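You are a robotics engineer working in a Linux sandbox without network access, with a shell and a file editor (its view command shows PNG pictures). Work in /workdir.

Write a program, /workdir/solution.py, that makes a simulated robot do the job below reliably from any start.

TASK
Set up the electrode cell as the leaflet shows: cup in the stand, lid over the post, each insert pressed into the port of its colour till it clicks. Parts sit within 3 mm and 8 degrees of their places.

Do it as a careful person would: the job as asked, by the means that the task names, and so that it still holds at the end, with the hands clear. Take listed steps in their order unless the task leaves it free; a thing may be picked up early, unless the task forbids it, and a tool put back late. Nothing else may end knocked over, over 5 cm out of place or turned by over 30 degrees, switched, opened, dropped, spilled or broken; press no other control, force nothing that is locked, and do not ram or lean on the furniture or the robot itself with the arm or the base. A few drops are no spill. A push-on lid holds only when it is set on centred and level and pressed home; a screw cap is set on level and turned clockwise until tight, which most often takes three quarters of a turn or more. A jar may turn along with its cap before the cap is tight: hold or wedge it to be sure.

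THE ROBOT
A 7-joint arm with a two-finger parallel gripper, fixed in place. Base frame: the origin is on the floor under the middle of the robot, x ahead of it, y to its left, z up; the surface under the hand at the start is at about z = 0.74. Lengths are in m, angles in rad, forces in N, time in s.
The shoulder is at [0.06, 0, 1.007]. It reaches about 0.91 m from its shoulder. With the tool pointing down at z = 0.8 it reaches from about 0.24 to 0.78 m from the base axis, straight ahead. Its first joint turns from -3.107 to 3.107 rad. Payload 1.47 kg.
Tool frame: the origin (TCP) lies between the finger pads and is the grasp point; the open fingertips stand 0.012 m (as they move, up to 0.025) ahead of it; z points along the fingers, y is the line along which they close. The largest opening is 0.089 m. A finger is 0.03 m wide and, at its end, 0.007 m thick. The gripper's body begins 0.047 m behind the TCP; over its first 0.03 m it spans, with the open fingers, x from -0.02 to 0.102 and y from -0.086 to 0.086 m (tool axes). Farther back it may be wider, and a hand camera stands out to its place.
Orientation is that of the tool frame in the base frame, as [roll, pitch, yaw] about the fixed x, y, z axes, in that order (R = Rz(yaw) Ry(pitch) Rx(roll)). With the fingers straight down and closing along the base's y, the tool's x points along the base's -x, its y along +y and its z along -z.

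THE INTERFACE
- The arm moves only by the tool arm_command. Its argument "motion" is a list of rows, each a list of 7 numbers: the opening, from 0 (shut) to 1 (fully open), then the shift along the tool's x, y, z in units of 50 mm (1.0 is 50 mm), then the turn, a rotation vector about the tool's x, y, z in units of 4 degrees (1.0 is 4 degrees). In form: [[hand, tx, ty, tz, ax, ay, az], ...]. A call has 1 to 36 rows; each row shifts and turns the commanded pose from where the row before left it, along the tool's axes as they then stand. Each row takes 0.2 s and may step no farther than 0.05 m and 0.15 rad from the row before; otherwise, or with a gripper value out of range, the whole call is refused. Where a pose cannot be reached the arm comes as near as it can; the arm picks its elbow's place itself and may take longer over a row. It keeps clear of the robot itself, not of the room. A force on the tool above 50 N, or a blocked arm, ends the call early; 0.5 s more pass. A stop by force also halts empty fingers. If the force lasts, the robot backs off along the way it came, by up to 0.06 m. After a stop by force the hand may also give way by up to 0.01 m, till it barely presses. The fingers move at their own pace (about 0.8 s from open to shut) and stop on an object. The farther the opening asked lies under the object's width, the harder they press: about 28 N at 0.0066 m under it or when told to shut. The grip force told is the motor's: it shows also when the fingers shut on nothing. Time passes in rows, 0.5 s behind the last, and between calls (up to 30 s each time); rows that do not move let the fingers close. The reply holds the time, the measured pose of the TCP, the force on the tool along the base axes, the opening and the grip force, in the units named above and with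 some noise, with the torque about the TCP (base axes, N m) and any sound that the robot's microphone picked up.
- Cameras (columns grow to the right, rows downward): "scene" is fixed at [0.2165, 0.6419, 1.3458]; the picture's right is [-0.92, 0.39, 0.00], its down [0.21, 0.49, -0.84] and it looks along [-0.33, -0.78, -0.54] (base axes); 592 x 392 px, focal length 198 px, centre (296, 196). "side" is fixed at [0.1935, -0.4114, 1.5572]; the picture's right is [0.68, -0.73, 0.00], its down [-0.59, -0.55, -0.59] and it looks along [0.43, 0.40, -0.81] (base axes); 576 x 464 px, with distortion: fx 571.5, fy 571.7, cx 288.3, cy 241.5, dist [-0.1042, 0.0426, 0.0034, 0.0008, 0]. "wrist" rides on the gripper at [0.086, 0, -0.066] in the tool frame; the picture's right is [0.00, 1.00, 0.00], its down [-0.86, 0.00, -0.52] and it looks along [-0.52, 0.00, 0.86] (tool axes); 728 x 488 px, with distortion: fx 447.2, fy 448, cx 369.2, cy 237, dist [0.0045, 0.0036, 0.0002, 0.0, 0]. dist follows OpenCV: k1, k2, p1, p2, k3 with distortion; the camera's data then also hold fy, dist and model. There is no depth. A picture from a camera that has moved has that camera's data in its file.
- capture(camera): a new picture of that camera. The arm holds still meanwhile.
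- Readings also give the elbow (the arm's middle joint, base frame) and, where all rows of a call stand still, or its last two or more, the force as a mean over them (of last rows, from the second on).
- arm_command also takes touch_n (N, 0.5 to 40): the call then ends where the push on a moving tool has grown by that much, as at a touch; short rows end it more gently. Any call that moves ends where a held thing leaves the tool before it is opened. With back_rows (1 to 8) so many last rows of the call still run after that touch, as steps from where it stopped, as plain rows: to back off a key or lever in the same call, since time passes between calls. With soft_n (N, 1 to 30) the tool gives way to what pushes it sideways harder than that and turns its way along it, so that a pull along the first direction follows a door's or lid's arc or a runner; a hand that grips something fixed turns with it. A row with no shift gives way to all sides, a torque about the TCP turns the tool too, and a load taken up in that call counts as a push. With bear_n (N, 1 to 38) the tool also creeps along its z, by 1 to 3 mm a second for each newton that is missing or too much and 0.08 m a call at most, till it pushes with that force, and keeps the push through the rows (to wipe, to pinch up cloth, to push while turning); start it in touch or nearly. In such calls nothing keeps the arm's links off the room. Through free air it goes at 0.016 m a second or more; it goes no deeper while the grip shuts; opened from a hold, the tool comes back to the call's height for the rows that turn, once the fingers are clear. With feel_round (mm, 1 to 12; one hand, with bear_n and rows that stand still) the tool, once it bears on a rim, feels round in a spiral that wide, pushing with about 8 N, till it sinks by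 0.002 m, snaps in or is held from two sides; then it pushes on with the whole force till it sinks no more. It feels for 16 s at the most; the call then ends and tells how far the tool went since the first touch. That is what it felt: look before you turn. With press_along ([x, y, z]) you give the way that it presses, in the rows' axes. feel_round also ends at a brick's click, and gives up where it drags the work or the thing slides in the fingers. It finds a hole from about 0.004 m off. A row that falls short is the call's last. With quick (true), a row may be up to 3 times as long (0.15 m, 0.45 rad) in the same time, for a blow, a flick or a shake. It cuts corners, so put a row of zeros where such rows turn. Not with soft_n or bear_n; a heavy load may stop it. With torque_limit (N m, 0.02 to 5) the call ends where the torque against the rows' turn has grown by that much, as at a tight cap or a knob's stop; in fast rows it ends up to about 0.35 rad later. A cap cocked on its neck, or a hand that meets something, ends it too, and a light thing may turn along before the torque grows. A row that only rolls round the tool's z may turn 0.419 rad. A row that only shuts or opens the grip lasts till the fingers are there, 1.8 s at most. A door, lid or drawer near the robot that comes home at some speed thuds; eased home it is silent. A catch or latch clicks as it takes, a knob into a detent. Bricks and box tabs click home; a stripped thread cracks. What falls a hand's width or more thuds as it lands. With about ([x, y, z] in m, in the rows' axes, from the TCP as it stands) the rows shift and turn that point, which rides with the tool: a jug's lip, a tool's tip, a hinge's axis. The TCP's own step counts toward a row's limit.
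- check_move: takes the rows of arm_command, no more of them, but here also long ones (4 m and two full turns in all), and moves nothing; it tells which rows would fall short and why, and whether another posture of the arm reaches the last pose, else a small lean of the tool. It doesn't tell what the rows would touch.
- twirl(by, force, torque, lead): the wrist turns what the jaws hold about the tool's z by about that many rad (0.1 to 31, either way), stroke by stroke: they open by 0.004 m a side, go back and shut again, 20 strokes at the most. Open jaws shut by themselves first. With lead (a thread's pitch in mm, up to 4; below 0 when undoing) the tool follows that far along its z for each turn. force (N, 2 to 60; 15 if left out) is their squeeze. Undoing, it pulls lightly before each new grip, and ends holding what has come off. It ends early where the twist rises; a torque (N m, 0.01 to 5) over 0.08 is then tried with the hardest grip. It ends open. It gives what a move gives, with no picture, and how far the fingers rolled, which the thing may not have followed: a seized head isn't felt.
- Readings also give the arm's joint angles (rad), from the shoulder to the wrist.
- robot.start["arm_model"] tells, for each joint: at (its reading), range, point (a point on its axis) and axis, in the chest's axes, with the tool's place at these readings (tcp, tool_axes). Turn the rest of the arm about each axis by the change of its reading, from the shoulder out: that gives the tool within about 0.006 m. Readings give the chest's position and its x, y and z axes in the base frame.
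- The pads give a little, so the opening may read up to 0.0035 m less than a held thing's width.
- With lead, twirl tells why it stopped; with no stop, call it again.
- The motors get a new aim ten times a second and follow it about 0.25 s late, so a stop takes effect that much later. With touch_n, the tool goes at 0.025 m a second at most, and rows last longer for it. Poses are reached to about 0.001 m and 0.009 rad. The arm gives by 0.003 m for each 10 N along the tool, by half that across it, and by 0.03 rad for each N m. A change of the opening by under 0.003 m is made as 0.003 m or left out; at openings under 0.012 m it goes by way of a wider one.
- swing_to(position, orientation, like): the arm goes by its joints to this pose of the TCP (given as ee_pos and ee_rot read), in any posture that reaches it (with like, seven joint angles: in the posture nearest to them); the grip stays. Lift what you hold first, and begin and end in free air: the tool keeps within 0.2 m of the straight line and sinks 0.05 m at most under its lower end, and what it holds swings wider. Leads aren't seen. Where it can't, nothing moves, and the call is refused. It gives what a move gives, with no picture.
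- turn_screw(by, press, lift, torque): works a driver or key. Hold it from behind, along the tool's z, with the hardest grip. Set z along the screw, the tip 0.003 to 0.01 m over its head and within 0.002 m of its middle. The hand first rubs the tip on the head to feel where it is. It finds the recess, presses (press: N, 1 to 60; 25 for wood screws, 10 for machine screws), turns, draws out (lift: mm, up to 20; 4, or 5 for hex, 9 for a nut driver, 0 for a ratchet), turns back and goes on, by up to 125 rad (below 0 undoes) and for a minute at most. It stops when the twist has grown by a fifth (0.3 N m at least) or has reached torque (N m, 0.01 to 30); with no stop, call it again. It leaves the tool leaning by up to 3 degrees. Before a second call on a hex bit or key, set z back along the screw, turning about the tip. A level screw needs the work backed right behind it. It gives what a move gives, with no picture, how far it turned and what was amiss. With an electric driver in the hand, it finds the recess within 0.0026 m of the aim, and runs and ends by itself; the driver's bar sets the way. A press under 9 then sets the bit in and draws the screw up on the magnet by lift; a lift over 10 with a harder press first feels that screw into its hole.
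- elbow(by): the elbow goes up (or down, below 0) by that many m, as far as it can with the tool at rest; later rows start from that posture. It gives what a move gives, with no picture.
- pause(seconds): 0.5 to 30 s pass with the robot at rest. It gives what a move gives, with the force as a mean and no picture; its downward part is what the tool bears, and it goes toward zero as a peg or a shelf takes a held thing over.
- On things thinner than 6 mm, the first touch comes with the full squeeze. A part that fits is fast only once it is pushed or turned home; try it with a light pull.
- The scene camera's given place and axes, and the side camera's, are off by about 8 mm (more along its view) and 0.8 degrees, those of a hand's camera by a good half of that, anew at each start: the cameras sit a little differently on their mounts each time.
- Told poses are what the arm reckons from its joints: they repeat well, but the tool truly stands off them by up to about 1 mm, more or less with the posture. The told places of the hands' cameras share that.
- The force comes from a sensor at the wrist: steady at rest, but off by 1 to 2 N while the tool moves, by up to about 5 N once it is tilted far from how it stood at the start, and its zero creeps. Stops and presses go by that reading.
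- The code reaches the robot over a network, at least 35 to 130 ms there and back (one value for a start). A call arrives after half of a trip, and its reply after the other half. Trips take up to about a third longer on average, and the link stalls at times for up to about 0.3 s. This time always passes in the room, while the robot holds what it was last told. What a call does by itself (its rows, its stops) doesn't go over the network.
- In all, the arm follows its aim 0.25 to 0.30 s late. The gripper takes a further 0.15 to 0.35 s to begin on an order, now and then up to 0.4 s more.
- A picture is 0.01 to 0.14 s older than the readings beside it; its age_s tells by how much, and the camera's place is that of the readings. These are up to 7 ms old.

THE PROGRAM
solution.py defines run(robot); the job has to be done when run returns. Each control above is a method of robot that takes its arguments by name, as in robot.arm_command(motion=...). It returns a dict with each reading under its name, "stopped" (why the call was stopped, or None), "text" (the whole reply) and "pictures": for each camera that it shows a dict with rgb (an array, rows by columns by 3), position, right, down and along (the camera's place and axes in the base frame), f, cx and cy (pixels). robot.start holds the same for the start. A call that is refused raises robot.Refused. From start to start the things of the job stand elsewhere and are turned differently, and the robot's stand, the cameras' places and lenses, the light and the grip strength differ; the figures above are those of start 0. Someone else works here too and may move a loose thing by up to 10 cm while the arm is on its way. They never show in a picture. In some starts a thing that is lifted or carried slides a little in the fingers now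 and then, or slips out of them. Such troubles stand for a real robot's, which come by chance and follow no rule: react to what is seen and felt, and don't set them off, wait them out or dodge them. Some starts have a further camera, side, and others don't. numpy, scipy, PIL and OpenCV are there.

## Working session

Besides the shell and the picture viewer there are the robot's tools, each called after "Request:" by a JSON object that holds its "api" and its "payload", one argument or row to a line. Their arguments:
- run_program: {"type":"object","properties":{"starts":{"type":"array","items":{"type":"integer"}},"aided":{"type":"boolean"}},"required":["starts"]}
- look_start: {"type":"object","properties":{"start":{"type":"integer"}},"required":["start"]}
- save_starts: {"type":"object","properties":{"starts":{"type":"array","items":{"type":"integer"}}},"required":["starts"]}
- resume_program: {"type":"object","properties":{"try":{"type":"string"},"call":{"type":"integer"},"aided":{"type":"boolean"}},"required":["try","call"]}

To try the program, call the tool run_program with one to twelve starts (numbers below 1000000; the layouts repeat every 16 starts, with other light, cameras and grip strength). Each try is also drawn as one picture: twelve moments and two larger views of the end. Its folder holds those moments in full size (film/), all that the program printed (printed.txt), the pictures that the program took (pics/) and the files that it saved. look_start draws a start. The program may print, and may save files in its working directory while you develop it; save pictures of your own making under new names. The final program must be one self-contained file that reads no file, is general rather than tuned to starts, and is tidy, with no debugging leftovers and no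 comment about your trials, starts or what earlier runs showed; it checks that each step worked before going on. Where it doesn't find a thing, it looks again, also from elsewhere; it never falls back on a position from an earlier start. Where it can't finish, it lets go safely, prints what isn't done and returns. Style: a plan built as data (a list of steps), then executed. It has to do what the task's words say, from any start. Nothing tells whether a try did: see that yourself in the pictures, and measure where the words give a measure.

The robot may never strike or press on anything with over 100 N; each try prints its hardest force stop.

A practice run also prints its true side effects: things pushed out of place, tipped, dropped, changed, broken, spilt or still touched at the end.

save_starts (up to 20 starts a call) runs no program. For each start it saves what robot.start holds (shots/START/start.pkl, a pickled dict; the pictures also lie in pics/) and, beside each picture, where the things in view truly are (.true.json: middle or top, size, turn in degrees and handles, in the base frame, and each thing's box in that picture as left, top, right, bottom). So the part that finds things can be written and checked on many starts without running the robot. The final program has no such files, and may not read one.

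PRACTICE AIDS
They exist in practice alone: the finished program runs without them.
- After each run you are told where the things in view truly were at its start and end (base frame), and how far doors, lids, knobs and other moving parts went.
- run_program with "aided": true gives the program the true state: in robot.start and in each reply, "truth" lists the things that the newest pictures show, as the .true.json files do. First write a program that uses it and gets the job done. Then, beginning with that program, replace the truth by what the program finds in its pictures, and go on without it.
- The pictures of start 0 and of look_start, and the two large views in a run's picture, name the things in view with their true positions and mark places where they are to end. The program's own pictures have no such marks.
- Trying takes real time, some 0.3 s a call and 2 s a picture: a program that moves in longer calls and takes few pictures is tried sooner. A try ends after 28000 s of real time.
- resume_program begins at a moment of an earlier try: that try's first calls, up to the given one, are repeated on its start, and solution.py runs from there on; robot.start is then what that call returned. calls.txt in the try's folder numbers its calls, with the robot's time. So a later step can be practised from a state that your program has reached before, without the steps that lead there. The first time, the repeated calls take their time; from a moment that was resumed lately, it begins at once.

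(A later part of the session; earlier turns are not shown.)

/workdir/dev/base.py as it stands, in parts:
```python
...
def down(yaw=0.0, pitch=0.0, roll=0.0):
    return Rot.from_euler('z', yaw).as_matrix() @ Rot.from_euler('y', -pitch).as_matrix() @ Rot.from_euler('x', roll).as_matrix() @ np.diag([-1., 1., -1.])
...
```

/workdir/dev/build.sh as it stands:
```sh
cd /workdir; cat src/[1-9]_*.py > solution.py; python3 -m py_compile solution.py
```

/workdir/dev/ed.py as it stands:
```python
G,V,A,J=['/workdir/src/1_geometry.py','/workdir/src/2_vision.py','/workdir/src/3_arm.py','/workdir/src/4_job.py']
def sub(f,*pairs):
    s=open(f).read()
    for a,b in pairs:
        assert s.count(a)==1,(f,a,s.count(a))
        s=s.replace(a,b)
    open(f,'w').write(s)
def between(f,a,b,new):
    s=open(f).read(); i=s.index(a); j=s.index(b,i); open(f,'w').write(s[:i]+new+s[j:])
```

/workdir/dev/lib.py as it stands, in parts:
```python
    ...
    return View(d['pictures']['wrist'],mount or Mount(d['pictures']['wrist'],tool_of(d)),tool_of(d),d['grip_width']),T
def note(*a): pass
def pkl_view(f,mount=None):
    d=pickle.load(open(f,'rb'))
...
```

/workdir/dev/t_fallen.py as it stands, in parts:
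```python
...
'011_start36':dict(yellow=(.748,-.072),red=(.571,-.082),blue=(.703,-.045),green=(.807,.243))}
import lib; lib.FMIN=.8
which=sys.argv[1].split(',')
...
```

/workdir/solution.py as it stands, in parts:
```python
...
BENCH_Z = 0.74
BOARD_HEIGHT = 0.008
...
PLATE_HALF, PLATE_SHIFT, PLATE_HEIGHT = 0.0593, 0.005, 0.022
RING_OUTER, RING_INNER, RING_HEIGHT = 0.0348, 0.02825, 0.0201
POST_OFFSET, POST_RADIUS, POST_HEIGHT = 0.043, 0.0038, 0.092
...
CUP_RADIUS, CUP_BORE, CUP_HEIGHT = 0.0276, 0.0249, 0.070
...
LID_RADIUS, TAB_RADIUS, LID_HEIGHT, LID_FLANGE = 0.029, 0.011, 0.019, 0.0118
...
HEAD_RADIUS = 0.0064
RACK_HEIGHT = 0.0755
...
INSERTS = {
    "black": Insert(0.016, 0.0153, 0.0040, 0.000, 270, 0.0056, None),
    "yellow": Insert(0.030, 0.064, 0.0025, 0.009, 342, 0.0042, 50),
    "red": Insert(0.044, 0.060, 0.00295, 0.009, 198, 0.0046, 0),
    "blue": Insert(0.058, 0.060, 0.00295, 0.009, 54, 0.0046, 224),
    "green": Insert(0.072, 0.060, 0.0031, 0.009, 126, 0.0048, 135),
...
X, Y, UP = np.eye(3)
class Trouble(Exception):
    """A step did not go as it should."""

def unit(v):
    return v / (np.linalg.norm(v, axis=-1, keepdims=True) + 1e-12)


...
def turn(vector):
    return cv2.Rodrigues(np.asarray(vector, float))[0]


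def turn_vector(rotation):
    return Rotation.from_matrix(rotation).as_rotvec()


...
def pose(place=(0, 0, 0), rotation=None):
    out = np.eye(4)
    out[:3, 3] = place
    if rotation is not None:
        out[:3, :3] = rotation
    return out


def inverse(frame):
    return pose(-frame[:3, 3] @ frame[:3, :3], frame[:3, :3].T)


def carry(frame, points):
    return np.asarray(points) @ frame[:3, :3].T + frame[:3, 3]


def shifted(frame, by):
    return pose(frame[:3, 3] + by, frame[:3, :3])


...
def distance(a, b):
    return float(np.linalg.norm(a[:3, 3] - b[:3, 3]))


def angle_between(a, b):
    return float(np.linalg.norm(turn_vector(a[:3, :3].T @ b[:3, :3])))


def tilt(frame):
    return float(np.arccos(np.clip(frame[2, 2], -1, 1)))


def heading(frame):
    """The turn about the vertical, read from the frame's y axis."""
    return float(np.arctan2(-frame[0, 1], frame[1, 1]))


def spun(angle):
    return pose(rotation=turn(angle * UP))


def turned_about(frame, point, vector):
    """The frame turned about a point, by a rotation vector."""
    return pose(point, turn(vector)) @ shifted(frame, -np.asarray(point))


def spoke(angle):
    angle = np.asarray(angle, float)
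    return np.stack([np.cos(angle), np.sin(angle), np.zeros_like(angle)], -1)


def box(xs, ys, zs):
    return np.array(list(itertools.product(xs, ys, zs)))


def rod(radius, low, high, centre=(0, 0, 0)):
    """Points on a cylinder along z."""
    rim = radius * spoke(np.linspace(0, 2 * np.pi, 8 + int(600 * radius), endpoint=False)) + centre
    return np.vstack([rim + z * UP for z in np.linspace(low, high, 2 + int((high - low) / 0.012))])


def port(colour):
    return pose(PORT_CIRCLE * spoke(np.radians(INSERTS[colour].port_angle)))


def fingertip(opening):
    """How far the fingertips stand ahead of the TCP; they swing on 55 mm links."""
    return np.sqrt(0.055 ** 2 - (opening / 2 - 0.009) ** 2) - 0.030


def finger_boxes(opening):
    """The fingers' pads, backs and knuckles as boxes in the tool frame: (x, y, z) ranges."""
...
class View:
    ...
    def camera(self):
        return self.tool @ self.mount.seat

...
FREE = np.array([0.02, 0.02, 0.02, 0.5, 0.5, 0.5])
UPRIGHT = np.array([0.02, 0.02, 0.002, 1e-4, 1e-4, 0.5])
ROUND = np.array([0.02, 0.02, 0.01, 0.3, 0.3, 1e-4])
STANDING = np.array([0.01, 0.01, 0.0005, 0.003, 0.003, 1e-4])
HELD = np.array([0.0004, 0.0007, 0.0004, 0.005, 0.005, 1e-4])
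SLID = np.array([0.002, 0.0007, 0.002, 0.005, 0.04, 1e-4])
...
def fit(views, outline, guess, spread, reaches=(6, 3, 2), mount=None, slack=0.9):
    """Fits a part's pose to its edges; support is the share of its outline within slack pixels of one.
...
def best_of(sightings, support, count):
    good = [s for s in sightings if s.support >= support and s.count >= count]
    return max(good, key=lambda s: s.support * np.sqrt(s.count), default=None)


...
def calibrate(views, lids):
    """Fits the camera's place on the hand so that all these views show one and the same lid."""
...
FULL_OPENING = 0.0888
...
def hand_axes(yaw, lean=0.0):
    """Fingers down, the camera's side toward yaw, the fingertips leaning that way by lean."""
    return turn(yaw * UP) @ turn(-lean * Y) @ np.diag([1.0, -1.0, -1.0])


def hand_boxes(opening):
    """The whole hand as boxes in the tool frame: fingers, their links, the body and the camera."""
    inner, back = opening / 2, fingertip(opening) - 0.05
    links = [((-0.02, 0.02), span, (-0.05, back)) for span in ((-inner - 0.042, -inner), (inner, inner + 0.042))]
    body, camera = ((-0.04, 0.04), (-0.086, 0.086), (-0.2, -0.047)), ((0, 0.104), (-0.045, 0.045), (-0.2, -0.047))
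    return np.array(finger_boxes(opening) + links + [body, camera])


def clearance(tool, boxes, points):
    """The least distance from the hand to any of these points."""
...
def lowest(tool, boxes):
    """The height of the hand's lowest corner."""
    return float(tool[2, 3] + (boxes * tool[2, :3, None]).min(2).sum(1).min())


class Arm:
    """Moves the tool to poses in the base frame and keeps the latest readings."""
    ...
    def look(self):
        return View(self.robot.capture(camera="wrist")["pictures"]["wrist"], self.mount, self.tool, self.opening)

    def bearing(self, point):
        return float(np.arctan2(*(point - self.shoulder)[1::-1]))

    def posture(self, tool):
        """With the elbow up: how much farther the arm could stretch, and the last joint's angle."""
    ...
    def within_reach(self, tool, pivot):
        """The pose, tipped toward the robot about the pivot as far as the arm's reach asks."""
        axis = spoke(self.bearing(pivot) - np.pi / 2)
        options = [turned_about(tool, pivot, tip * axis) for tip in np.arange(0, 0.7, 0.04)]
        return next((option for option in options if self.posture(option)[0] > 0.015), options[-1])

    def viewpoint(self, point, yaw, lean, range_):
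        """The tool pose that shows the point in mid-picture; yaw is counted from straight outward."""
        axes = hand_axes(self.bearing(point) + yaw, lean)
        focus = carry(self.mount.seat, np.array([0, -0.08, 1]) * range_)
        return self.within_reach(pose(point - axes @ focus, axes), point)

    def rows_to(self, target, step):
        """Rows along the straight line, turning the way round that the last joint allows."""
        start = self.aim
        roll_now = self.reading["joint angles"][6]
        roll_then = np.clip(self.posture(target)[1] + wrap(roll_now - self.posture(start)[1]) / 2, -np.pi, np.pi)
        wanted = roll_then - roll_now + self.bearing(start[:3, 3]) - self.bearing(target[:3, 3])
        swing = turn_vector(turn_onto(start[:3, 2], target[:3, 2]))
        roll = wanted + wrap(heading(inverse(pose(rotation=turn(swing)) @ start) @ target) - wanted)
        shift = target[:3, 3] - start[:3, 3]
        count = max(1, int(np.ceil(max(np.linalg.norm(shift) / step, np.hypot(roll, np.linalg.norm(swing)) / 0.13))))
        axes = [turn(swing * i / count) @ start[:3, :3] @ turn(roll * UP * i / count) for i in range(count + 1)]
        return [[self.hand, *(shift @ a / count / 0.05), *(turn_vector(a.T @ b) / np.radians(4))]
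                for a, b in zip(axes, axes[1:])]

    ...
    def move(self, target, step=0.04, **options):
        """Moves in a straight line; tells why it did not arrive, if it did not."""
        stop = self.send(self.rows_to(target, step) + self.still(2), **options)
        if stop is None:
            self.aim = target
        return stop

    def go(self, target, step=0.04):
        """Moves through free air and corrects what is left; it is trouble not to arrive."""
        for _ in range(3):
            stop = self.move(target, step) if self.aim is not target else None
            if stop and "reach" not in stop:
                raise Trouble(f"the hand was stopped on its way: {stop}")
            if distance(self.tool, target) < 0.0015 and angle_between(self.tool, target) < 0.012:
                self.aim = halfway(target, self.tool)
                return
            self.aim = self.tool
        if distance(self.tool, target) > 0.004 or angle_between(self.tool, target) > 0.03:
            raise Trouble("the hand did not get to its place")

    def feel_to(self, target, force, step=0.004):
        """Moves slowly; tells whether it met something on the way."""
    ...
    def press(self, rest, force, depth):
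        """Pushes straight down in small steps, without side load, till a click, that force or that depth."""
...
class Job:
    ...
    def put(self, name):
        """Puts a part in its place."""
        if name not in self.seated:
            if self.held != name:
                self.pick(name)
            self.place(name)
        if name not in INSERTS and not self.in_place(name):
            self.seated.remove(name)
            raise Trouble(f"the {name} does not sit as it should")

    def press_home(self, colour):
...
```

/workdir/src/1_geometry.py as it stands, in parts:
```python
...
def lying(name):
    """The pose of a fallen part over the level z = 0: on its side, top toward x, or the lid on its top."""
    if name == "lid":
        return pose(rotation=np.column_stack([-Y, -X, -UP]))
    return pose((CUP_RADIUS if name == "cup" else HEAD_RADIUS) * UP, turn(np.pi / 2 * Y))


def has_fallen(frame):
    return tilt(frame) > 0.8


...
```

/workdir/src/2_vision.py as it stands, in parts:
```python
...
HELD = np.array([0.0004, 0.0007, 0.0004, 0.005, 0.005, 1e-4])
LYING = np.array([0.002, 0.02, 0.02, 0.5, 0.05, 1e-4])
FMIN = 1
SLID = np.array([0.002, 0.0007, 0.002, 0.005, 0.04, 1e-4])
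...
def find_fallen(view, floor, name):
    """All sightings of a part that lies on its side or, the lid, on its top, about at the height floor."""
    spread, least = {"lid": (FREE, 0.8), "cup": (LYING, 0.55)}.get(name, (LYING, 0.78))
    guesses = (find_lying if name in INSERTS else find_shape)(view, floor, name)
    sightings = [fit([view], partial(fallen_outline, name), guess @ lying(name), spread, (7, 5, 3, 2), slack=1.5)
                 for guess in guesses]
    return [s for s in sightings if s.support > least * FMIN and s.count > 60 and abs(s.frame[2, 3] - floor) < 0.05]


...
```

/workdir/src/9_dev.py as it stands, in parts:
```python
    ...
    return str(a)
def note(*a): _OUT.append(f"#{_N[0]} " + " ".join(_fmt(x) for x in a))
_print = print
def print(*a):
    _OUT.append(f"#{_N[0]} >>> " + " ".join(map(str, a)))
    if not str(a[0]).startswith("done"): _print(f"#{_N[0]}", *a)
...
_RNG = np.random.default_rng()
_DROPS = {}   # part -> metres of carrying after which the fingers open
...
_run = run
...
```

```bash
cd /workdir; export OMP_NUM_THREADS=1; PYTHONPATH=dev python3 - <<'E'
from ed import *
sub(V,('LYING = np.array([0.002, 0.02, 0.02, 0.5, 0.05, 1e-4])\nFMIN = 1','LYING = np.array([0.002, 0.02, 0.02, 0.5, 1e-4, 1e-4])'),
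('"cup": (LYING, 0.55)}','"cup": (LYING, 0.55), "black": (LYING, 0.86)}'),('least * FMIN','least'))
sub(A,('''    return np.array(finger_boxes(opening) + links + [body, camera])''','''    wrist = ((-0.05, 0.05), (-0.05, 0.05), (-0.33, -0.12))
    return np.array(finger_boxes(opening) + links + [body, camera, wrist])'''),
('fingers, their links, the body and the camera."""','fingers, their links, body, camera and wrist."""'),
('''    def rows_to(self''','''    def unwind(self):
        """Goes by the joints to the usual posture, high over the bench: elbow up, wrist bent down."""
        with suppress(self.robot.Refused):
            self.reading = self.robot.swing_to(position=[0.45, 0.0, 1.15], orientation=[np.pi, 0.0, 0.0],
                                               like=[0.0, 0.0, 0.0, 1.8, 0.0, 1.3, 0.0])
        self.aim = self.tool

    def rows_to(self'''),
('''                raise Trouble(f"the hand was stopped on its way: {stop}")
            if distance(self.tool, target) < 0.0015''','''                raise Trouble(f"the hand was stopped on its way: {stop}")
            if distance(self.tool, target) < 0.0015'''),
('''            raise Trouble("the hand did not get to its place")''','''            raise OutOfReach("the hand did not get to its place")'''))
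sub(G,('''def unit(v):''','''class OutOfReach(Trouble):
    """The arm did not get to a pose."""


def unit(v):'''))
E
cat > src/4_job.py <<'E'


# ---------------------------------------------------------------- how each part is handled
# body: convex sets of points; rest_z: the height of its origin where it is kept; width: as
# the jaws read it; opening: the jaws round it; top, floor: the fingers take it between these
# heights, as deep as one of depths; twists: the ways the jaws may face, None for any; lift:
# what draws it clear; hovers: the heights over its seat from which the aim is checked.

Part = namedtuple("Part", "body rest_z width opening top floor depths twists lift hovers",
                  defaults=[None] * 8)
ALL_ROUND = np.arange(24) * np.pi / 12
LEANS = (0, 0.15, 0.3, 0.45, 0.6, -0.15, -0.3)
PRESS_OPENING, PRESS_FORCE = 0.006, 44


def plate_points():
    side = np.linspace(-PLATE_HALF, PLATE_HALF, 12)
    return box(side, side + PLATE_SHIFT, (0,))


def insert_part(insert):
    body = [rod(HEAD_RADIUS, 0, insert.head), rod(0.002, insert.head, insert.head + insert.pin),
            rod(insert.stem_radius, -insert.stem, 0)]
    return Part(body, BENCH_Z + RACK_HEIGHT, 0.013, 0.021, insert.head, 0.002, (0.020, 0.016, 0.012, 0.009),
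                None, insert.stem + 0.015, (insert.stem + 0.008,))


PARTS = {
    "stand": Part([plate_points(), rod(RING_OUTER, 0, RING_HEIGHT), rod(POST_RADIUS, 0, POST_HEIGHT, POST_OFFSET * Y)],
                  BENCH_Z + PLATE_HEIGHT),
    "cup": Part([rod(CUP_RADIUS, -CUP_HEIGHT, 0)], BENCH_Z + BOARD_HEIGHT + CUP_HEIGHT,
                0.055, 0.072, 0, -0.045, (0.024,), None, 0.04, (0.11, 0.033)),
    "lid": Part([np.vstack([rod(LID_RADIUS, -LID_HEIGHT, 0), rod(TAB_RADIUS, -LID_FLANGE, 0, POST_OFFSET * Y)])],
                BENCH_Z + BOARD_HEIGHT + LID_HEIGHT, 0.058, 0.072, 0, -0.0165, (0.015, 0.012, 0.010, 0.008),
                [side + off for side in (np.pi / 2, -np.pi / 2) for off in (0, 0.2, -0.2, 0.38, -0.38)],
                0.04, (0.035,)),
    **{colour: insert_part(insert) for colour, insert in INSERTS.items()},
}

# A fallen part is first carried to a free spot, then taken again there and turned with the hand.
# middle, end: where along it the fingertips go for the one and the other; lean: of the hand before
# the turn; gap: from the fingertips to the floor; swing: the turn after which it is let go.
Rescue = namedtuple("Rescue", "middle end lean gap opening swing")
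RESCUES = {
    "cup": Rescue(-0.035, -0.025, -0.35, 0.013, 0.08, np.pi / 2),
    "lid": Rescue(0, -0.011, -0.45, 0.001, 0.076, 1.85),
    **{colour: Rescue(part.head / 2, part.head + 0.003, 0, 0.001, 0.03, None) for colour, part in INSERTS.items()},
}


def grips_of(part):
    """Each way to hold a part, as the tool's pose in the part's frame, with a cost."""
    fingers, grips = np.array(finger_boxes(part.width)), []
    for twist, lean, depth in itertools.product(part.twists or (0,), LEANS, part.depths):
        axes = hand_axes(twist, lean)
        behind = fingertip(part.width) - depth / 2 * np.cos(lean)
        grip = pose((part.top - depth / 2) * UP - behind * axes[:, 2], axes)
        if lowest(grip, fingers) >= part.floor:
            askew = abs(np.cos(twist)) if part.twists else 0
            grips.append((grip, 2 * abs(lean) + askew + 0.35 * (part.depths[0] / depth - 1) ** 2))
    return sorted(grips, key=lambda option: option[1])


def grip_on_fallen(name, along, axes):
    """The tool's pose in a fallen part's frame, fingertips that far along it and just over the floor."""
    width = PARTS[name].width
    tool = pose(along * X - (fingertip(width) - 0.005) * axes[:, 2], axes)
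    return inverse(lying(name)) @ shifted(tool, (RESCUES[name].gap - lowest(tool, np.array(finger_boxes(width)))) * UP)


def presses_of(insert):
    """Each way to set the fingertips on an insert's head, astride its pin; leaning, they use a corner."""
    presses = []
    for lean in (0, 0.15, 0.3, 0.45):
        axes = hand_axes(0, lean)
        touch = np.array([-0.013 * (lean > 0), 0, fingertip(PRESS_OPENING)])
        presses.append((pose(insert.head * UP - axes @ touch, axes), 3 * lean))
    return presses


def facings(name, frame, grip):
    """The tool poses of a grip on a part in this pose: all round it, if it is round."""
    return [frame @ spun(spin) @ grip for spin in ((0,) if PARTS[name].twists else ALL_ROUND)]


def hides(points, target, eye):
    """Whether any of these points, well above the target, lies by the line of sight to it."""
    offsets = points[points[:, 2] > target[2] + 0.012] - target
    return bool((np.linalg.norm(np.cross(offsets, unit(eye - target)), axis=1) < 0.007).any())


def penalty(share):
    """The cost of using up this share of a margin."""
    return max(share, 0) ** 2 + 20 * max(share - 1, 0)


def cheapest(options, near):
    """The tool pose of least cost, with some liking for one that is turned as near is."""
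    def total(option):
        angle = angle_between(option[0], near)
        return option[1] + 0.05 * angle + min(angle, 0.1)

    return min(options, key=total)[0]


def is_sideways(tool):
    return tool[2, 2] > -0.7


# ---------------------------------------------------------------- what is known of the parts

# Places on the bench to look at when a part is missing: x, y and the camera's yaw.
LOOKOUTS = [(0.62, 0.33, 0), (0.66, 0.07, 0), (0.65, -0.19, 0), (0.70, -0.32, 0.9), (0.72, 0.0, 1.2), (0.68, 0.3, -1.2),
            (0.52, 0.48, -0.9), (0.38, 0.3, -1.2), (0.42, 0.05, 0), (0.4, -0.2, 1.2), (0.48, -0.42, 0)]
ABOVE_ALL = BENCH_Z + 0.2


class Bench:
    """Keeps track of the parts by the wrist camera, and moves the hand among them."""

    def __init__(self, robot):
        self.arm = Arm(robot)
        self.where, self.fell, self.seated = {}, {}, []
        self.rack, self.refuted, self.blocked = np.zeros((0, 3)), [], []
        self.held = self.grasp = self.hold = None
        self.felt = False

    def body(self, name):
        frame = self.arm.tool @ self.hold if name == self.held else self.where[name]
        return [carry(frame, points) for points in PARTS[name].body]

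    def outline(self, name):
        if name == "stand":
            return partial(stand_outline, empty="cup" not in self.seated)
        if name == "lid":
            return partial(lid_outline, filled=self.seated)
        return cup_outline if name == "cup" else partial(head_outline, name)

    def seat(self, name):
        """The pose in which a part belongs."""
        if name in INSERTS:
            return self.where["lid"] @ port(name)
        stand = self.where["stand"]
        if name == "cup":
            return pose(carry(stand, CUP_HEIGHT * UP))
        place = np.array([*self.where["cup"][:2, 3], stand[2, 3] + CUP_HEIGHT + LID_FLANGE])
        post = carry(stand, POST_OFFSET * Y) - place
        return shifted(spun(np.arctan2(-post[0], post[1])), place)

    def riders(self, name):
        """The seated parts that stand on this one."""
        if name == "stand":
            return self.seated
        return self.seated[self.seated.index(name) + 1:] if name in self.seated and name not in INSERTS else []

    # ---- seeing

    def unhidden(self, name, view):
        """The view without the pixels in which a held or seated part stands before this one."""
        bodies = [points for rider in self.riders(name) if rider != "cup" for points in self.body(rider)[:2]]
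        return view.behind(bodies + (self.body(self.held) if self.held else []))

    def track(self, name, view):
        """Fits an upright part near where it was last seen."""
        if name not in self.where or has_fallen(self.where[name]):
            return None
        spread = {"stand": UPRIGHT, "cup": ROUND, "lid": FREE}.get(name, STANDING)
        sightings = [fit([view], self.outline(name), self.where[name], spread, reaches)
                     for reaches in ((3, 2, 2), (9, 5, 3, 2))]
        note("track", name, *sightings)
        return best_of(sightings, 0.55, {"stand": 60, "lid": 100}.get(name, 35))

    def search(self, name, view):
        """Looks for a part anywhere in the picture; one that has been lost may also lie fallen."""
        finder = {"stand": partial(find_stand, outline=self.outline("stand")), "cup": find_cup,
                  "lid": find_lid}.get(name) or partial(find_standing, colour=name)
        lost, heights = name in self.fell and name != "stand", [PARTS[name].rest_z]
        if lost and name in INSERTS or name in self.where and self.where[name][2, 3] > heights[0] + 0.01 or lost:
            heights.append(self.seat(name)[2, 3])
        if name in INSERTS and "lid" in self.where and not lost:
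            view = view.behind(self.body("lid"))

        def best(sightings):
            return best_of([s for s in sightings if s and not any(
                other == name and distance(s.frame, frame) < 0.015 for other, frame in self.refuted)], 0, 0)

        seen = best(finder(view, z) for z in heights)
        if lost and not seen:
            floors = [BENCH_Z + 0.002] + (heights if name in INSERTS else [])
            seen = next(filter(None, (best(find_fallen(view, floor, name)) for floor in floors)), None)
        return seen

    def sight(self, name, view):
        """Looks for a part in one picture and notes where it is; tells whether it was there."""
        seen = self.track(name, self.unhidden(name, view))
        if name in self.seated:
            if not seen and self.sight("stand", view):
                seen = self.track(name, self.unhidden(name, view))
        elif not seen or seen.support < 0.8:
            found = self.search(name, self.unhidden(name, view))
            seen = best_of(filter(None, [seen, found]), 0.65, 0) or found
            note("search", name, seen)
        if not seen:
            return False
        for rider in self.riders(name) if name != "cup" else []:
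            self.where[rider] = seen.frame @ inverse(self.where[name]) @ self.where[rider]
        self.where[name] = seen.frame
        return True

    def look_at(self, x, y, yaw):
        self.travel(self.raised(self.arm.viewpoint(np.array([x, y, BENCH_Z]), yaw, 0.45, 0.42), ABOVE_ALL))
        return self.arm.look()

    def locate(self, name):
        """Finds a part round its last place, else anywhere on the bench. Gives the view."""
        place = self.where.get(name, self.fell.get(name))
        last = [] if place is None else [(*place[:2, 3], yaw) for yaw in (0, 1.4, -1.4)]
        for lookout in last + LOOKOUTS:
            view = self.look_at(*lookout)
            if self.sight(name, view):
                return view
        self.refuted.clear()
        if name in self.where:
            self.fell[name] = place
        raise Trouble(f"the {name} was not found")

    def measure_hold(self, view):
        """Sees how the held part sits in the fingers: as it was grasped, unless it has plainly slid or swung."""
        name, tool = self.held, self.arm.tool
        if not self.still_holding():
            raise Trouble(f"the {name} has left the fingers")
        if name in INSERTS:
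            place = (tool @ self.hold)[:3, 3]
            view = view.behind([self.body(other)[0] for other in self.riders("lid")
                                if (self.where[other][:3, 3] - place) @ tool[:3, 0] > 0])
        outline = partial(insert_outline, name) if name in INSERTS else self.outline(name)
        firm, loose = {"cup": (ROUND, ROUND), "lid": (FREE, FREE)}.get(name, (HELD, SLID))
        grasped = tool @ self.grasp
        seen = fit([view], outline, grasped, firm, (4, 2, 2), slack=1.6)
        slid = [shifted(grasped, -fall * UP) for fall in ([0] if self.felt else np.arange(-0.006, 0.018, 0.0015))]
        swung = [turned_about(guess, carry(tool, 0.015 * UP), pitch * tool[:3, 1])
                 for guess in slid[::4] for pitch in np.arange(-0.5, 0.51, 0.05)]
        for lead, guesses, spread, reaches in ((0.1, slid, firm, (3, 2, 2)),
                                               (0.12 if self.felt else 0.28, swung, loose, (7, 4, 2))):
            if seen.support < min(1 - lead, 0.85):
                other = max((fit([view], outline, guess, spread, reaches, slack=1.6) for guess in guesses),
                            key=lambda s: s.support)
                note("slid?", seen, other)
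                if other.support > max(seen.support + lead, 0.65):
                    seen, self.grasp = other, inverse(tool) @ other.frame
        note("hold", name, "moved", *_change(tool @ self.hold, seen.frame), seen._replace(frame=inverse(tool) @ seen.frame))
        if seen.support > 0.55:
            self.hold = inverse(tool) @ seen.frame

    def still_holding(self):
        if self.held and self.arm.opening < PARTS[self.held].width - 0.005:
            self.lose(self.held)
        return self.held is not None

    def lose(self, name):
        self.fell[name], self.held = self.arm.tool, None
        del self.where[name]

    # ---- moving

    def obstacles(self, without=None):
        points = [points for name in self.where if name not in (without, self.held) for points in self.body(name)]
        return np.vstack(points + [self.rack])

    def bottom(self, tool):
        """The lowest point of the hand and what it holds, at this pose."""
        points = [box(*ranges) for ranges in hand_boxes(self.arm.opening)]
        if self.held:
            points += [carry(self.hold, part) for part in PARTS[self.held].body]
        points = carry(tool, np.vstack(points))
        return points[np.argmin(points[:, 2])]

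    def raised(self, tool, z):
        """The pose lifted till nothing hangs below z, and tipped if the reach asks it."""
        for _ in range(2):
            rise = z - self.bottom(tool)[2]
            if rise < 0.001:
                break
            tool = shifted(tool, rise * UP)
            tool = self.arm.within_reach(tool, self.bottom(tool))
        return tool

    def safe_height(self, start, target):
        """How high the hand and its load have to pass between these poses."""
        way, points = (target - start)[:2, 3], self.obstacles()
        if is_sideways(start) or is_sideways(target):
            return points[:, 2].max() + 0.05
        offsets = points[:, :2] - start[:2, 3]
        apart = np.linalg.norm(offsets - np.outer(np.clip(offsets @ way / (way @ way + 1e-9), 0, 1), way), axis=1)
        tops = points[:, 2] + np.where(apart < 0.09, 0.018, np.where(apart < 0.14, -0.02, -1))
        return tops.max(initial=BENCH_Z + 0.06)

    def travel(self, target, height=0.0):
        """Goes up, over whatever is near the way, and feels its way down to the target."""
        arm, start, step = self.arm, self.arm.aim, 0.025 if self.held else 0.04
        if np.linalg.norm((target - start)[:2, 3]) > 0.01 or angle_between(start, target) > 0.1:
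            height = max(height, self.safe_height(start, target))
            over = self.raised(start, height)
            if over is not start:
                arm.go(over, step)
            arm.go(self.raised(target, height), step)
        above = arm.aim
        if above[2, 3] - target[2, 3] > 0.004 and arm.feel_to(target, 8, 0.005):
            self.blocked.append(target)
            arm.go(above, step)
            raise Trouble("something is in the hand's way")
        arm.go(target, step)

    # ---- choosing poses: each ways_to... gives tool poses with their costs

    def rated(self, tools, opening, lift, without, watched=None):
        """Rates tool poses by the arm's strain, the room round the hand and the view of a watched point."""
        boxes, points = hand_boxes(opening), self.obstacles(without)
        near = np.linalg.norm(points[:, :2] - tools[0][:2, 3], axis=1) < (0.35 if is_sideways(tools[0]) else 0.16)
        points = points[near]

        def cost(tool):
            strain = max(self.arm.strain(tool), self.arm.strain(shifted(tool, lift * UP)))
            gap = min(clearance(tool, boxes, points), lowest(tool, boxes[6:]) - BENCH_Z)
            tried = sum(np.exp(-(angle_between(tool, other) / 0.5) ** 2) for other in self.blocked
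                        if np.linalg.norm((tool - other)[:2, 3]) < 0.04)
            hidden = watched is not None and hides(points, watched, (tool @ self.arm.mount.seat)[:3, 3] + lift * UP)
            from_behind = max(-tool[0, 2] - 0.3, 0)
            return (penalty(strain) + penalty((0.006 - gap) / 0.0045) + 0.3 * penalty(1 - gap / 0.025) + 4 * tried
                    + 0.8 * hidden + 10 * from_behind)

        return [(tool, cost(tool)) for tool in tools]

    def ways_to_place(self, name, grip=None):
        part, seat = PARTS[name], self.seat(name)
        tools = facings(name, seat, inverse(self.hold) if grip is None else grip)
        return self.rated(tools, part.opening, part.hovers[-1], name, seat[:3, 3] if name in INSERTS else None)

    def ways_to_pick(self, name):
        """Grips are rated both where the part is and where it has to go."""
        part, frame, options = PARTS[name], self.where[name], []
        if has_fallen(frame):
            return self.ways_to_rescue(name)
        for grip, cost in grips_of(part):
            if options and cost > min(total for _, total in options) + 0.2:
                break
            cost += min(there for _, there in self.ways_to_place(name, grip))
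            options += [(tool, cost + here)
                        for tool, here in self.rated(facings(name, frame, grip), part.opening, max(part.lift, 0.05), name)]
        return options

    def ways_to_rescue(self, name):
        rescue, frame = RESCUES[name], self.where[name]
        if self.at_work_spot(name):
            return [(frame @ grip_on_fallen(name, rescue.end, hand_axes(0, rescue.lean)), 0)]
        tips = [0 * X, *(size * way for size in (0.15, 0.3) for way in spoke(np.arange(8) * np.pi / 4))]
        choices = list(itertools.product(tips, (0, np.pi)))
        tools = [frame @ grip_on_fallen(name, rescue.middle, turn(tip) @ hand_axes(twist)) for tip, twist in choices]
        return [(tool, cost + 3 * np.linalg.norm(tip))
                for (tool, cost), (tip, _) in zip(self.rated(tools, rescue.opening, 0.05, name), choices)]

    def ways_to_press(self, colour):
        return [(tool, cost + here) for press, cost in presses_of(INSERTS[colour])
                for tool, here in self.rated(facings(colour, self.seat(colour), press), PRESS_OPENING, 0.035, colour)]

    def work_spot(self, name):
        """A free place on the bench before the row of parts; its x points to the robot's right."""
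        x = min(self.where["stand"][0, 3] - 0.22, self.obstacles(name)[:, 0].min() - 0.11)
        return shifted(spun(-np.pi / 2), (max(x, 0.33), 0.15, BENCH_Z))

    def at_work_spot(self, name):
        off = inverse(self.work_spot(name)) @ self.where[name] @ inverse(lying(name))
        return np.linalg.norm(off[:2, 3]) < 0.07 and abs(off[2, 3]) < 0.006 and angle_between(off, np.eye(4)) < 0.5

    def approach(self, names, ways, back, known=False):
        """Brings the hand to back() short of the best of ways(), till a last look confirms that pose.

        What the hand hides from there is looked at from above instead; known tells that this was done.
        """
        arm, name = self.arm, names[0]
        goal = cheapest(ways(), arm.aim)
        for _ in range(8):
            fallen = has_fallen(self.where[name])
            self.travel(shifted(goal, back()), ABOVE_ALL * fallen)
            view = arm.look()
            if self.held:
                self.measure_hold(view)
            if not self.sight(name, view) and (fallen or not known):
                self.refuted += [(name, self.where[name])] * fallen
                view, known = self.locate(name), True
            for other in names[1:]:
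                self.sight(other, view)
            goal = cheapest(ways(), goal)
            hover = shifted(goal, back())
            note("approach", names, 1000 * (hover - arm.tool)[:3, 3], np.degrees(angle_between(hover, arm.tool)), goal, arm.posture(goal), min(c for _, c in ways()))
            if distance(hover, arm.tool) < 0.003 + 0.003 * fallen and angle_between(hover, arm.tool) < 0.03 + 0.05 * fallen:
                arm.move(hover)
                return goal
        raise Trouble(f"the {name} is seen in ever other places")


# ---------------------------------------------------------------- the job

# Views of the lid for calibration: yaw, lean, range and how far beside the lid the camera aims.
CALIBRATION_VIEWS = [(0, 0.3, 0.3, 0.13), (1.3, 0.65, 0.23, 0), (2.2, -0.2, 0.24, 0), (0, 0.6, 0.23, 0),
                     (0, 0.05, 0.22, 0), (-2.2, -0.2, 0.24, 0), (-1.3, 0.65, 0.23, 0), (0, 0.3, 0.3, -0.13)]
# Where a part is tried in turn when it does not go in: ahead of its seat and aside, as the jaws face.
TRIED_OFFSETS = [0 * X, 0 * X, *(0.0025 * spoke(np.radians([0, 180, 60, 240, 120, 300]))), 0.005 * X, -0.005 * X]


class Job(Bench):
    """The actions on the parts."""

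    def __init__(self, robot):
        super().__init__(robot)
        self.clicked = []

    # ---- handling

    def pick(self, name):
        arm, part, rescue = self.arm, PARTS[name], RESCUES[name]
        if name not in self.where:
            self.locate(name)

        def back():
            return 0.05 * (UP if has_fallen(self.where[name]) else self.where[name][:3, 2])

        def opening():
            return rescue.opening if has_fallen(self.where[name]) else part.opening

        arm.grip(opening())
        goal = self.approach([name], partial(self.ways_to_pick, name), back)
        hover, fallen = shifted(goal, back()), has_fallen(self.where[name])
        if abs(arm.opening - opening()) > 0.003:
            arm.grip(opening())
        if not (self.feel_for_floor(name, goal) if fallen and name != "cup" else not arm.feel_to(goal, 4)):
            self.blocked.append(goal)
            arm.go(hover)
            raise Trouble(f"the hand met something on its way to the {name}")
        arm.grip(0)
        if abs(arm.opening - part.width) > 0.004:
            self.blocked.append(goal)
            self.refuted.append((name, self.where[name]))
            arm.grip(opening())
            arm.go(hover)
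            raise Trouble(f"the fingers did not close on the {name}")
        hold = inverse(arm.tool) @ self.where[name]
        if not part.twists:
            across, along = np.copysign(1, hold[1, 1]) * Y, unit(hold[:3, 2] * (1, 0, 1))
            hold[:3, :3] = np.column_stack([np.cross(across, along), across, along])
        hold[1, 3] = 0
        self.held, self.grasp, self.hold, self.felt = name, hold, hold, False
        arm.go(shifted(arm.aim, (0.04 if fallen else part.lift) * UP), 0.01)
        if not fallen or name in INSERTS and self.at_work_spot(name):
            self.measure_hold(arm.look())

    def feel_for_floor(self, name, goal):
        """Sets the open fingertips on what a fallen part lies on and backs off; tells whether that was near."""
        arm, rescue = self.arm, RESCUES[name]
        closing = fingertip(PARTS[name].width) - fingertip(arm.opening)
        met = arm.feel_to(shifted(goal, -0.015 * UP), 3, 0.003)
        rise = (rescue.gap + closing * -goal[2, 2]) * met
        off = arm.tool[2, 3] + rise - goal[2, 3]
        note("floor", name, met, 1000 * off, arm.force)
        if off > 0.012:
            return False
        self.where[name] = shifted(self.where[name], off * UP)
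        arm.move(shifted(arm.aim, rise * UP))
        return True

    def let_go(self, opening, away):
        """Takes the load off the held part, opens and draws away from it."""
        arm, name = self.arm, self.held
        arm.move(shifted(arm.aim, (arm.tool[2, 3] - arm.aim[2, 3]) * UP))
        in_port = name in INSERTS and name in self.seated
        self.where[name], self.held = self.seat(name) if in_port else arm.tool @ self.hold, None
        arm.grip(opening)
        arm.go(shifted(arm.aim, away), 0.01)

    def set_down(self, frame, opening):
        """Sets the held part on the bench, turned as this frame."""
        goal = frame @ inverse(self.hold)
        goal = shifted(goal, (BENCH_Z - self.bottom(goal)[2]) * UP)
        self.travel(shifted(goal, 0.02 * UP), ABOVE_ALL - 0.06)
        met = self.arm.feel_to(shifted(goal, -0.012 * UP), 3, 0.003)
        note("set down", self.held, met, 1000 * (self.arm.tool - goal)[:3, 3], self.arm.posture(goal))
        self.let_go(opening, -0.06 * goal[:3, 2])

    def fetch(self, name):
        """Takes a part so that it can go into its place; one that has fallen is righted first."""
        rescue = RESCUES[name]
        for _ in range(6):
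            if self.held != name:
                self.pick(name)
            if not has_fallen(self.where[name]):
                return
            spot = self.work_spot(name)
            if not self.at_work_spot(name):
                self.set_down(spot @ lying(name), rescue.opening)
            elif name in INSERTS:
                return
            else:
                self.set_down(spot @ pose(rotation=turn(-rescue.swing * Y)) @ lying(name), FULL_OPENING)
                self.lose(name)
        raise Trouble(f"the {name} could not be righted")

    def lower(self, goal):
        """Lowers the held part toward its seat; tells whether it came to rest there."""
        arm, rest, clicks = self.arm, self.arm.force, self.arm.clicks
        for _ in range(4):
            met = arm.feel_to(shifted(arm.aim, (goal[2, 3] - 0.015 - arm.aim[2, 3]) * UP), 3.5, 0.003)
            before = arm.tool
            note("lower", 1000 * (arm.tool - goal)[:3, 3], met)
            if met:
                arm.press(rest, 8, 0.003)
            note("lower", 1000 * (arm.tool - goal)[:3, 3], arm.force - rest)
            if not met or arm.clicks > clicks or before[2, 3] - arm.tool[2, 3] < 0.002:
                break
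        return met and arm.tool[2, 3] - goal[2, 3] < (0.008 if self.held in INSERTS else 0.004)

    def take_touch(self):
        """An insert's tip has met the lid beside its port: that tells how far down it sits in the fingers."""
        frame = self.arm.tool @ self.hold
        gap = carry(frame, -INSERTS[self.held].stem * UP)[2] - self.where["lid"][2, 3]
        note("touch", gap * 1000)
        if abs(gap) < 0.012:
            self.grasp = self.hold = inverse(self.arm.tool) @ shifted(frame, -gap * UP)
            self.felt = True

    def place(self, name):
        arm, part, bases = self.arm, PARTS[name], {"cup": ["stand"], "lid": ["stand", "cup"]}.get(name, ["lid"])
        for number, offset in enumerate(TRIED_OFFSETS):
            for height in part.hovers[-1:] if number else part.hovers:
                goal = self.approach(bases, partial(self.ways_to_place, name), lambda: height * UP, number > 0)
            goal = shifted(goal, turn(heading(goal) * UP) @ offset)
            hover, clicks = shifted(goal, height * UP), arm.clicks
            if offset.any():
                arm.move(hover)
            if self.lower(goal):
                self.seated.append(name)
                self.clicked += [name] * (arm.clicks > clicks)
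                return self.let_go(part.opening, 0.05 * UP)
            if name in INSERTS:
                self.take_touch()
            arm.go(hover, 0.01)
        raise Trouble(f"the {name} does not go into its place")

    def in_place(self, name):
        """Looks whether the cup or the lid sits as it should."""
        view = self.arm.look()
        seen = self.sight(name, view if self.sight("stand", view) else self.locate("stand"))
        off = inverse(self.seat(name)) @ self.where[name]
        note("in place", name, seen, *_change(np.eye(4), off))
        return (seen and np.linalg.norm(off[:3, 3]) < 0.003 and tilt(off) < 0.06
                and (name == "cup" or abs(heading(off)) < 0.1))

    def take_stock(self, views):
        for name in PARTS:
            seen = best_of(filter(None, [self.search(name, view) for view in views]), 0, 0)
            note("stock", name, seen)
            if seen:
                self.where[name] = seen.frame

    def calibrate_camera(self):
        arm, views, lids, told = self.arm, [], [], self.arm.mount.seat
        for yaw, lean, range_, beside in CALIBRATION_VIEWS:
            point = self.where["lid"][:3, 3]
            self.travel(arm.viewpoint(point + beside * spoke(arm.bearing(point) + np.pi / 2), yaw, lean, range_))
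            view = arm.look()
            if self.sight("lid", view):
                views.append(view)
                lids.append(self.where["lid"])
        seen = calibrate(views, lids) if len(views) >= 6 else None
        note("mount", inverse(told) @ arm.mount.seat, seen)
        if not seen or seen.support < 0.6:
            arm.mount.seat = told
            raise Trouble("the views of the lid do not agree")
        return seen.frame

    # ---- the steps

    def get_bearings(self):
        """Finds all parts and, on the lid, how the camera sits on the hand."""
        self.arm.raise_elbow()
        views = [self.look_at(*lookout) for lookout in LOOKOUTS[:3]]
        self.take_stock(views)
        if "lid" not in self.where:
            self.locate("lid")
        lid = self.calibrate_camera()
        self.take_stock(views)
        self.where["lid"] = lid
        for name in PARTS:
            if name not in self.where:
                self.locate(name)
        first, last = self.where["black"][:3, 3], self.where["green"][:3, 3]
        steps = box(np.linspace(-0.17, 1.17, 20), (-0.1, 0, 0.1), (0,))
        self.rack = first - 0.01 * UP + steps @ np.array([last - first, np.cross(UP, last - first), UP])

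    def put(self, name):
        """Puts a part in its place."""
        if name not in self.seated:
            self.fetch(name)
            self.place(name)
        if name not in INSERTS and not self.in_place(name):
            self.seated.remove(name)
            raise Trouble(f"the {name} does not sit as it should")

    def press_home(self, colour):
        """Presses a seated insert with the fingertips till it clicks."""
        arm = self.arm
        self.put(colour)
        if colour in self.clicked:
            return
        arm.grip(PRESS_OPENING)
        goal = self.approach(["lid"], partial(self.ways_to_press, colour), lambda: 0.035 * UP)
        hover, rest, clicks = shifted(goal, 0.035 * UP), arm.force, arm.clicks
        met = arm.feel_to(shifted(goal, -0.005 * UP), 3.5, 0.003)
        note("press", colour, 1000 * (arm.tool - goal)[:3, 3], met)
        if met and arm.tool[2, 3] - goal[2, 3] < 0.008:
            arm.press(rest, PRESS_FORCE, 0.01)
        note("press", colour, 1000 * (arm.tool - goal)[:3, 3], arm.force - rest, arm.clicks - clicks)
        arm.go(hover, 0.01)
        if not met:
            self.seated.remove(colour)
            self.lose(colour)
        if arm.clicks == clicks:
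            raise Trouble(f"the {colour} insert did not click")
        self.clicked.append(colour)

    def withdraw(self):
        """Takes the hand clear and has a last look at the cell."""
        self.arm.grip(FULL_OPENING)
        self.look_at(*self.where["stand"][:2, 3], 0)
        if not self.in_place("lid"):
            raise Trouble("the lid is not seen in its place")

    # ---- after trouble

    def regroup(self, trouble):
        self.still_holding()
        if isinstance(trouble, OutOfReach):
            with suppress(Trouble):
                self.arm.go(self.raised(self.arm.aim, ABOVE_ALL))
            if self.bottom(self.arm.tool)[2] > ABOVE_ALL - 0.02:
                self.arm.unwind()

    def give_up(self):
        """Sets a held part down, where it was taken from or else on the bench, and takes the hand clear."""
        arm, name = self.arm, self.held
        if self.still_holding():
            part, frame = PARTS[name], self.where[name]
            if has_fallen(frame):
                self.set_down(self.work_spot(name) @ lying(name), RESCUES[name].opening)
            else:
                goal = cheapest(self.rated(facings(name, frame, inverse(self.hold)), part.opening, part.lift, name), arm.aim)
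                self.travel(shifted(goal, part.lift * UP))
                arm.feel_to(shifted(goal, -0.015 * UP), 3.5, 0.003)
                self.let_go(part.opening, 0.05 * UP)
        arm.go(self.raised(arm.aim, ABOVE_ALL))


Step = namedtuple("Step", "goal action arguments")
PLAN = [
    Step("parts found and camera calibrated", Job.get_bearings, ()),
    Step("cup in the stand", Job.put, ("cup",)),
    Step("lid over the post", Job.put, ("lid",)),
    *[step for colour in INSERTS for step in (Step(f"{colour} insert in its port", Job.put, (colour,)),
                                              Step(f"{colour} insert clicked home", Job.press_home, (colour,)))],
    Step("hand clear and cell checked", Job.withdraw, ()),
]
TRIES = 6


def run(robot):
    job = Job(robot)
    for number, step in enumerate(PLAN):
        for _ in range(TRIES):
            try:
                step.action(job, *step.arguments)
                print(f"done: {step.goal}")
                break
            except Trouble as trouble:
                print(f"{step.goal}: {trouble}")
                job.regroup(trouble)
        else:
            print("not done: " + "; ".join(left.goal for left in PLAN[number:]))
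            with suppress(Trouble):
                job.give_up()
            return
E
PYTHONPATH=dev python3 - <<'E'
from ed import *
sub(A,('''    def unwind(self):''','''    def raise_elbow(self):
        with suppress(self.robot.Refused):
            self.reading = self.robot.elbow(by=0.2)
        self.aim = self.tool

    def unwind(self):'''))
sub(J,('''        if lost and name in INSERTS or name in self.where and self.where[name][2, 3] > heights[0] + 0.01 or lost:
            heights.append(self.seat(name)[2, 3])
''','''        if lost:
            heights.append(self.seat(name)[2, 3])
'''),
('''            self.seated.remove(name)
            raise Trouble(f"the {name} does not sit''','''            self.seated.remove(name)
            self.lose(name)
            raise Trouble(f"the {name} does not sit'''))
sub('/workdir/src/9_dev.py',('def note(*a)','''def _change(a, b):
    c = inverse(a) @ b
    return 1000 * c[:3, 3], np.degrees(turn_vector(c[:3, :3]))
def note(*a)'''))
s=open('/workdir/dev/lib.py').read().replace('def note(*a): pass','def note(*a): pass\ndef _change(a,b): return ()'); open('/workdir/dev/lib.py','w').write(s)
E
cat > dev/x_drop.py <<'E'

def _plan_drops():
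    kind = _RNG.choice(_KINDS)
    for name in kind.split('+'):
        _DROPS[name] = _RNG.uniform(*{'cup': (.08, .3), 'lid': (.13, .3)}.get(name, (.1, .22) if name != 'black' else (.1, .3)))
    note("PLANNED", dict(_DROPS))
    last = kind.split('+')[-1]
    del PLAN[max(i for i, s in enumerate(PLAN) if s.arguments == (last,)) + 1:]
def _dev_run(robot): _plan_drops(); _run(robot)
E
sh dev/build.sh; cat dev/x_drop.py >> solution.py; echo "_KINDS=['cup+lid+black']" >> solution.py; cd dev; sed -i 's/import lib; lib.FMIN=.8//' t_fallen.py; python3 t_fallen.py cup,black,blue | grep -v '^.\{7\} [a-z]*\( -\)* [0-9.]*s$'; python3 -m pyflakes ../solution.py 2>&1 | head
```

```text
start32 cup 0.70/h-1z28 - - - 0.60/h-1z28 0.77/h-1z28 0.59/h179z32 0.57F! MISS 0.8s
_start3 cup - 0.57F - - 0.61F - - 0.7s
start38 cup - 0.58F - 0.7s
start34 black 1.00/h-165z8 - - - 1.00/h-166z7 1.00/h-166z6 MISS 1.00/h-166z9 0.95/h-165z8 0.2s
start34 blue - - - - 0.97/h-83z7 - MISS - - 0.0s
start35 cup - - - - - - - 0.61F - 0.7s
start35 black 0.99/h18z9 0.99/h18z5 1.00/h18z4 0.98/h18z9 0.99/h19z8 1.00/h18z8 - MISS 1.00/h18z7 0.2s
start35 blue 0.96/h64z3 - - 0.98/h64z4 MISS 0.96/h64z4 - - 1.00/h64z5 0.0s
start36 cup 0.57F - - 0.56F - - - 0.56F - 0.7s
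start36 blue 1.00/h-94z4 - - MISS 0.99/h-93z5 - - 0.92/h-95z6 1.00/h-95z8 0.0s
python3.13: No module named pyflakes
```

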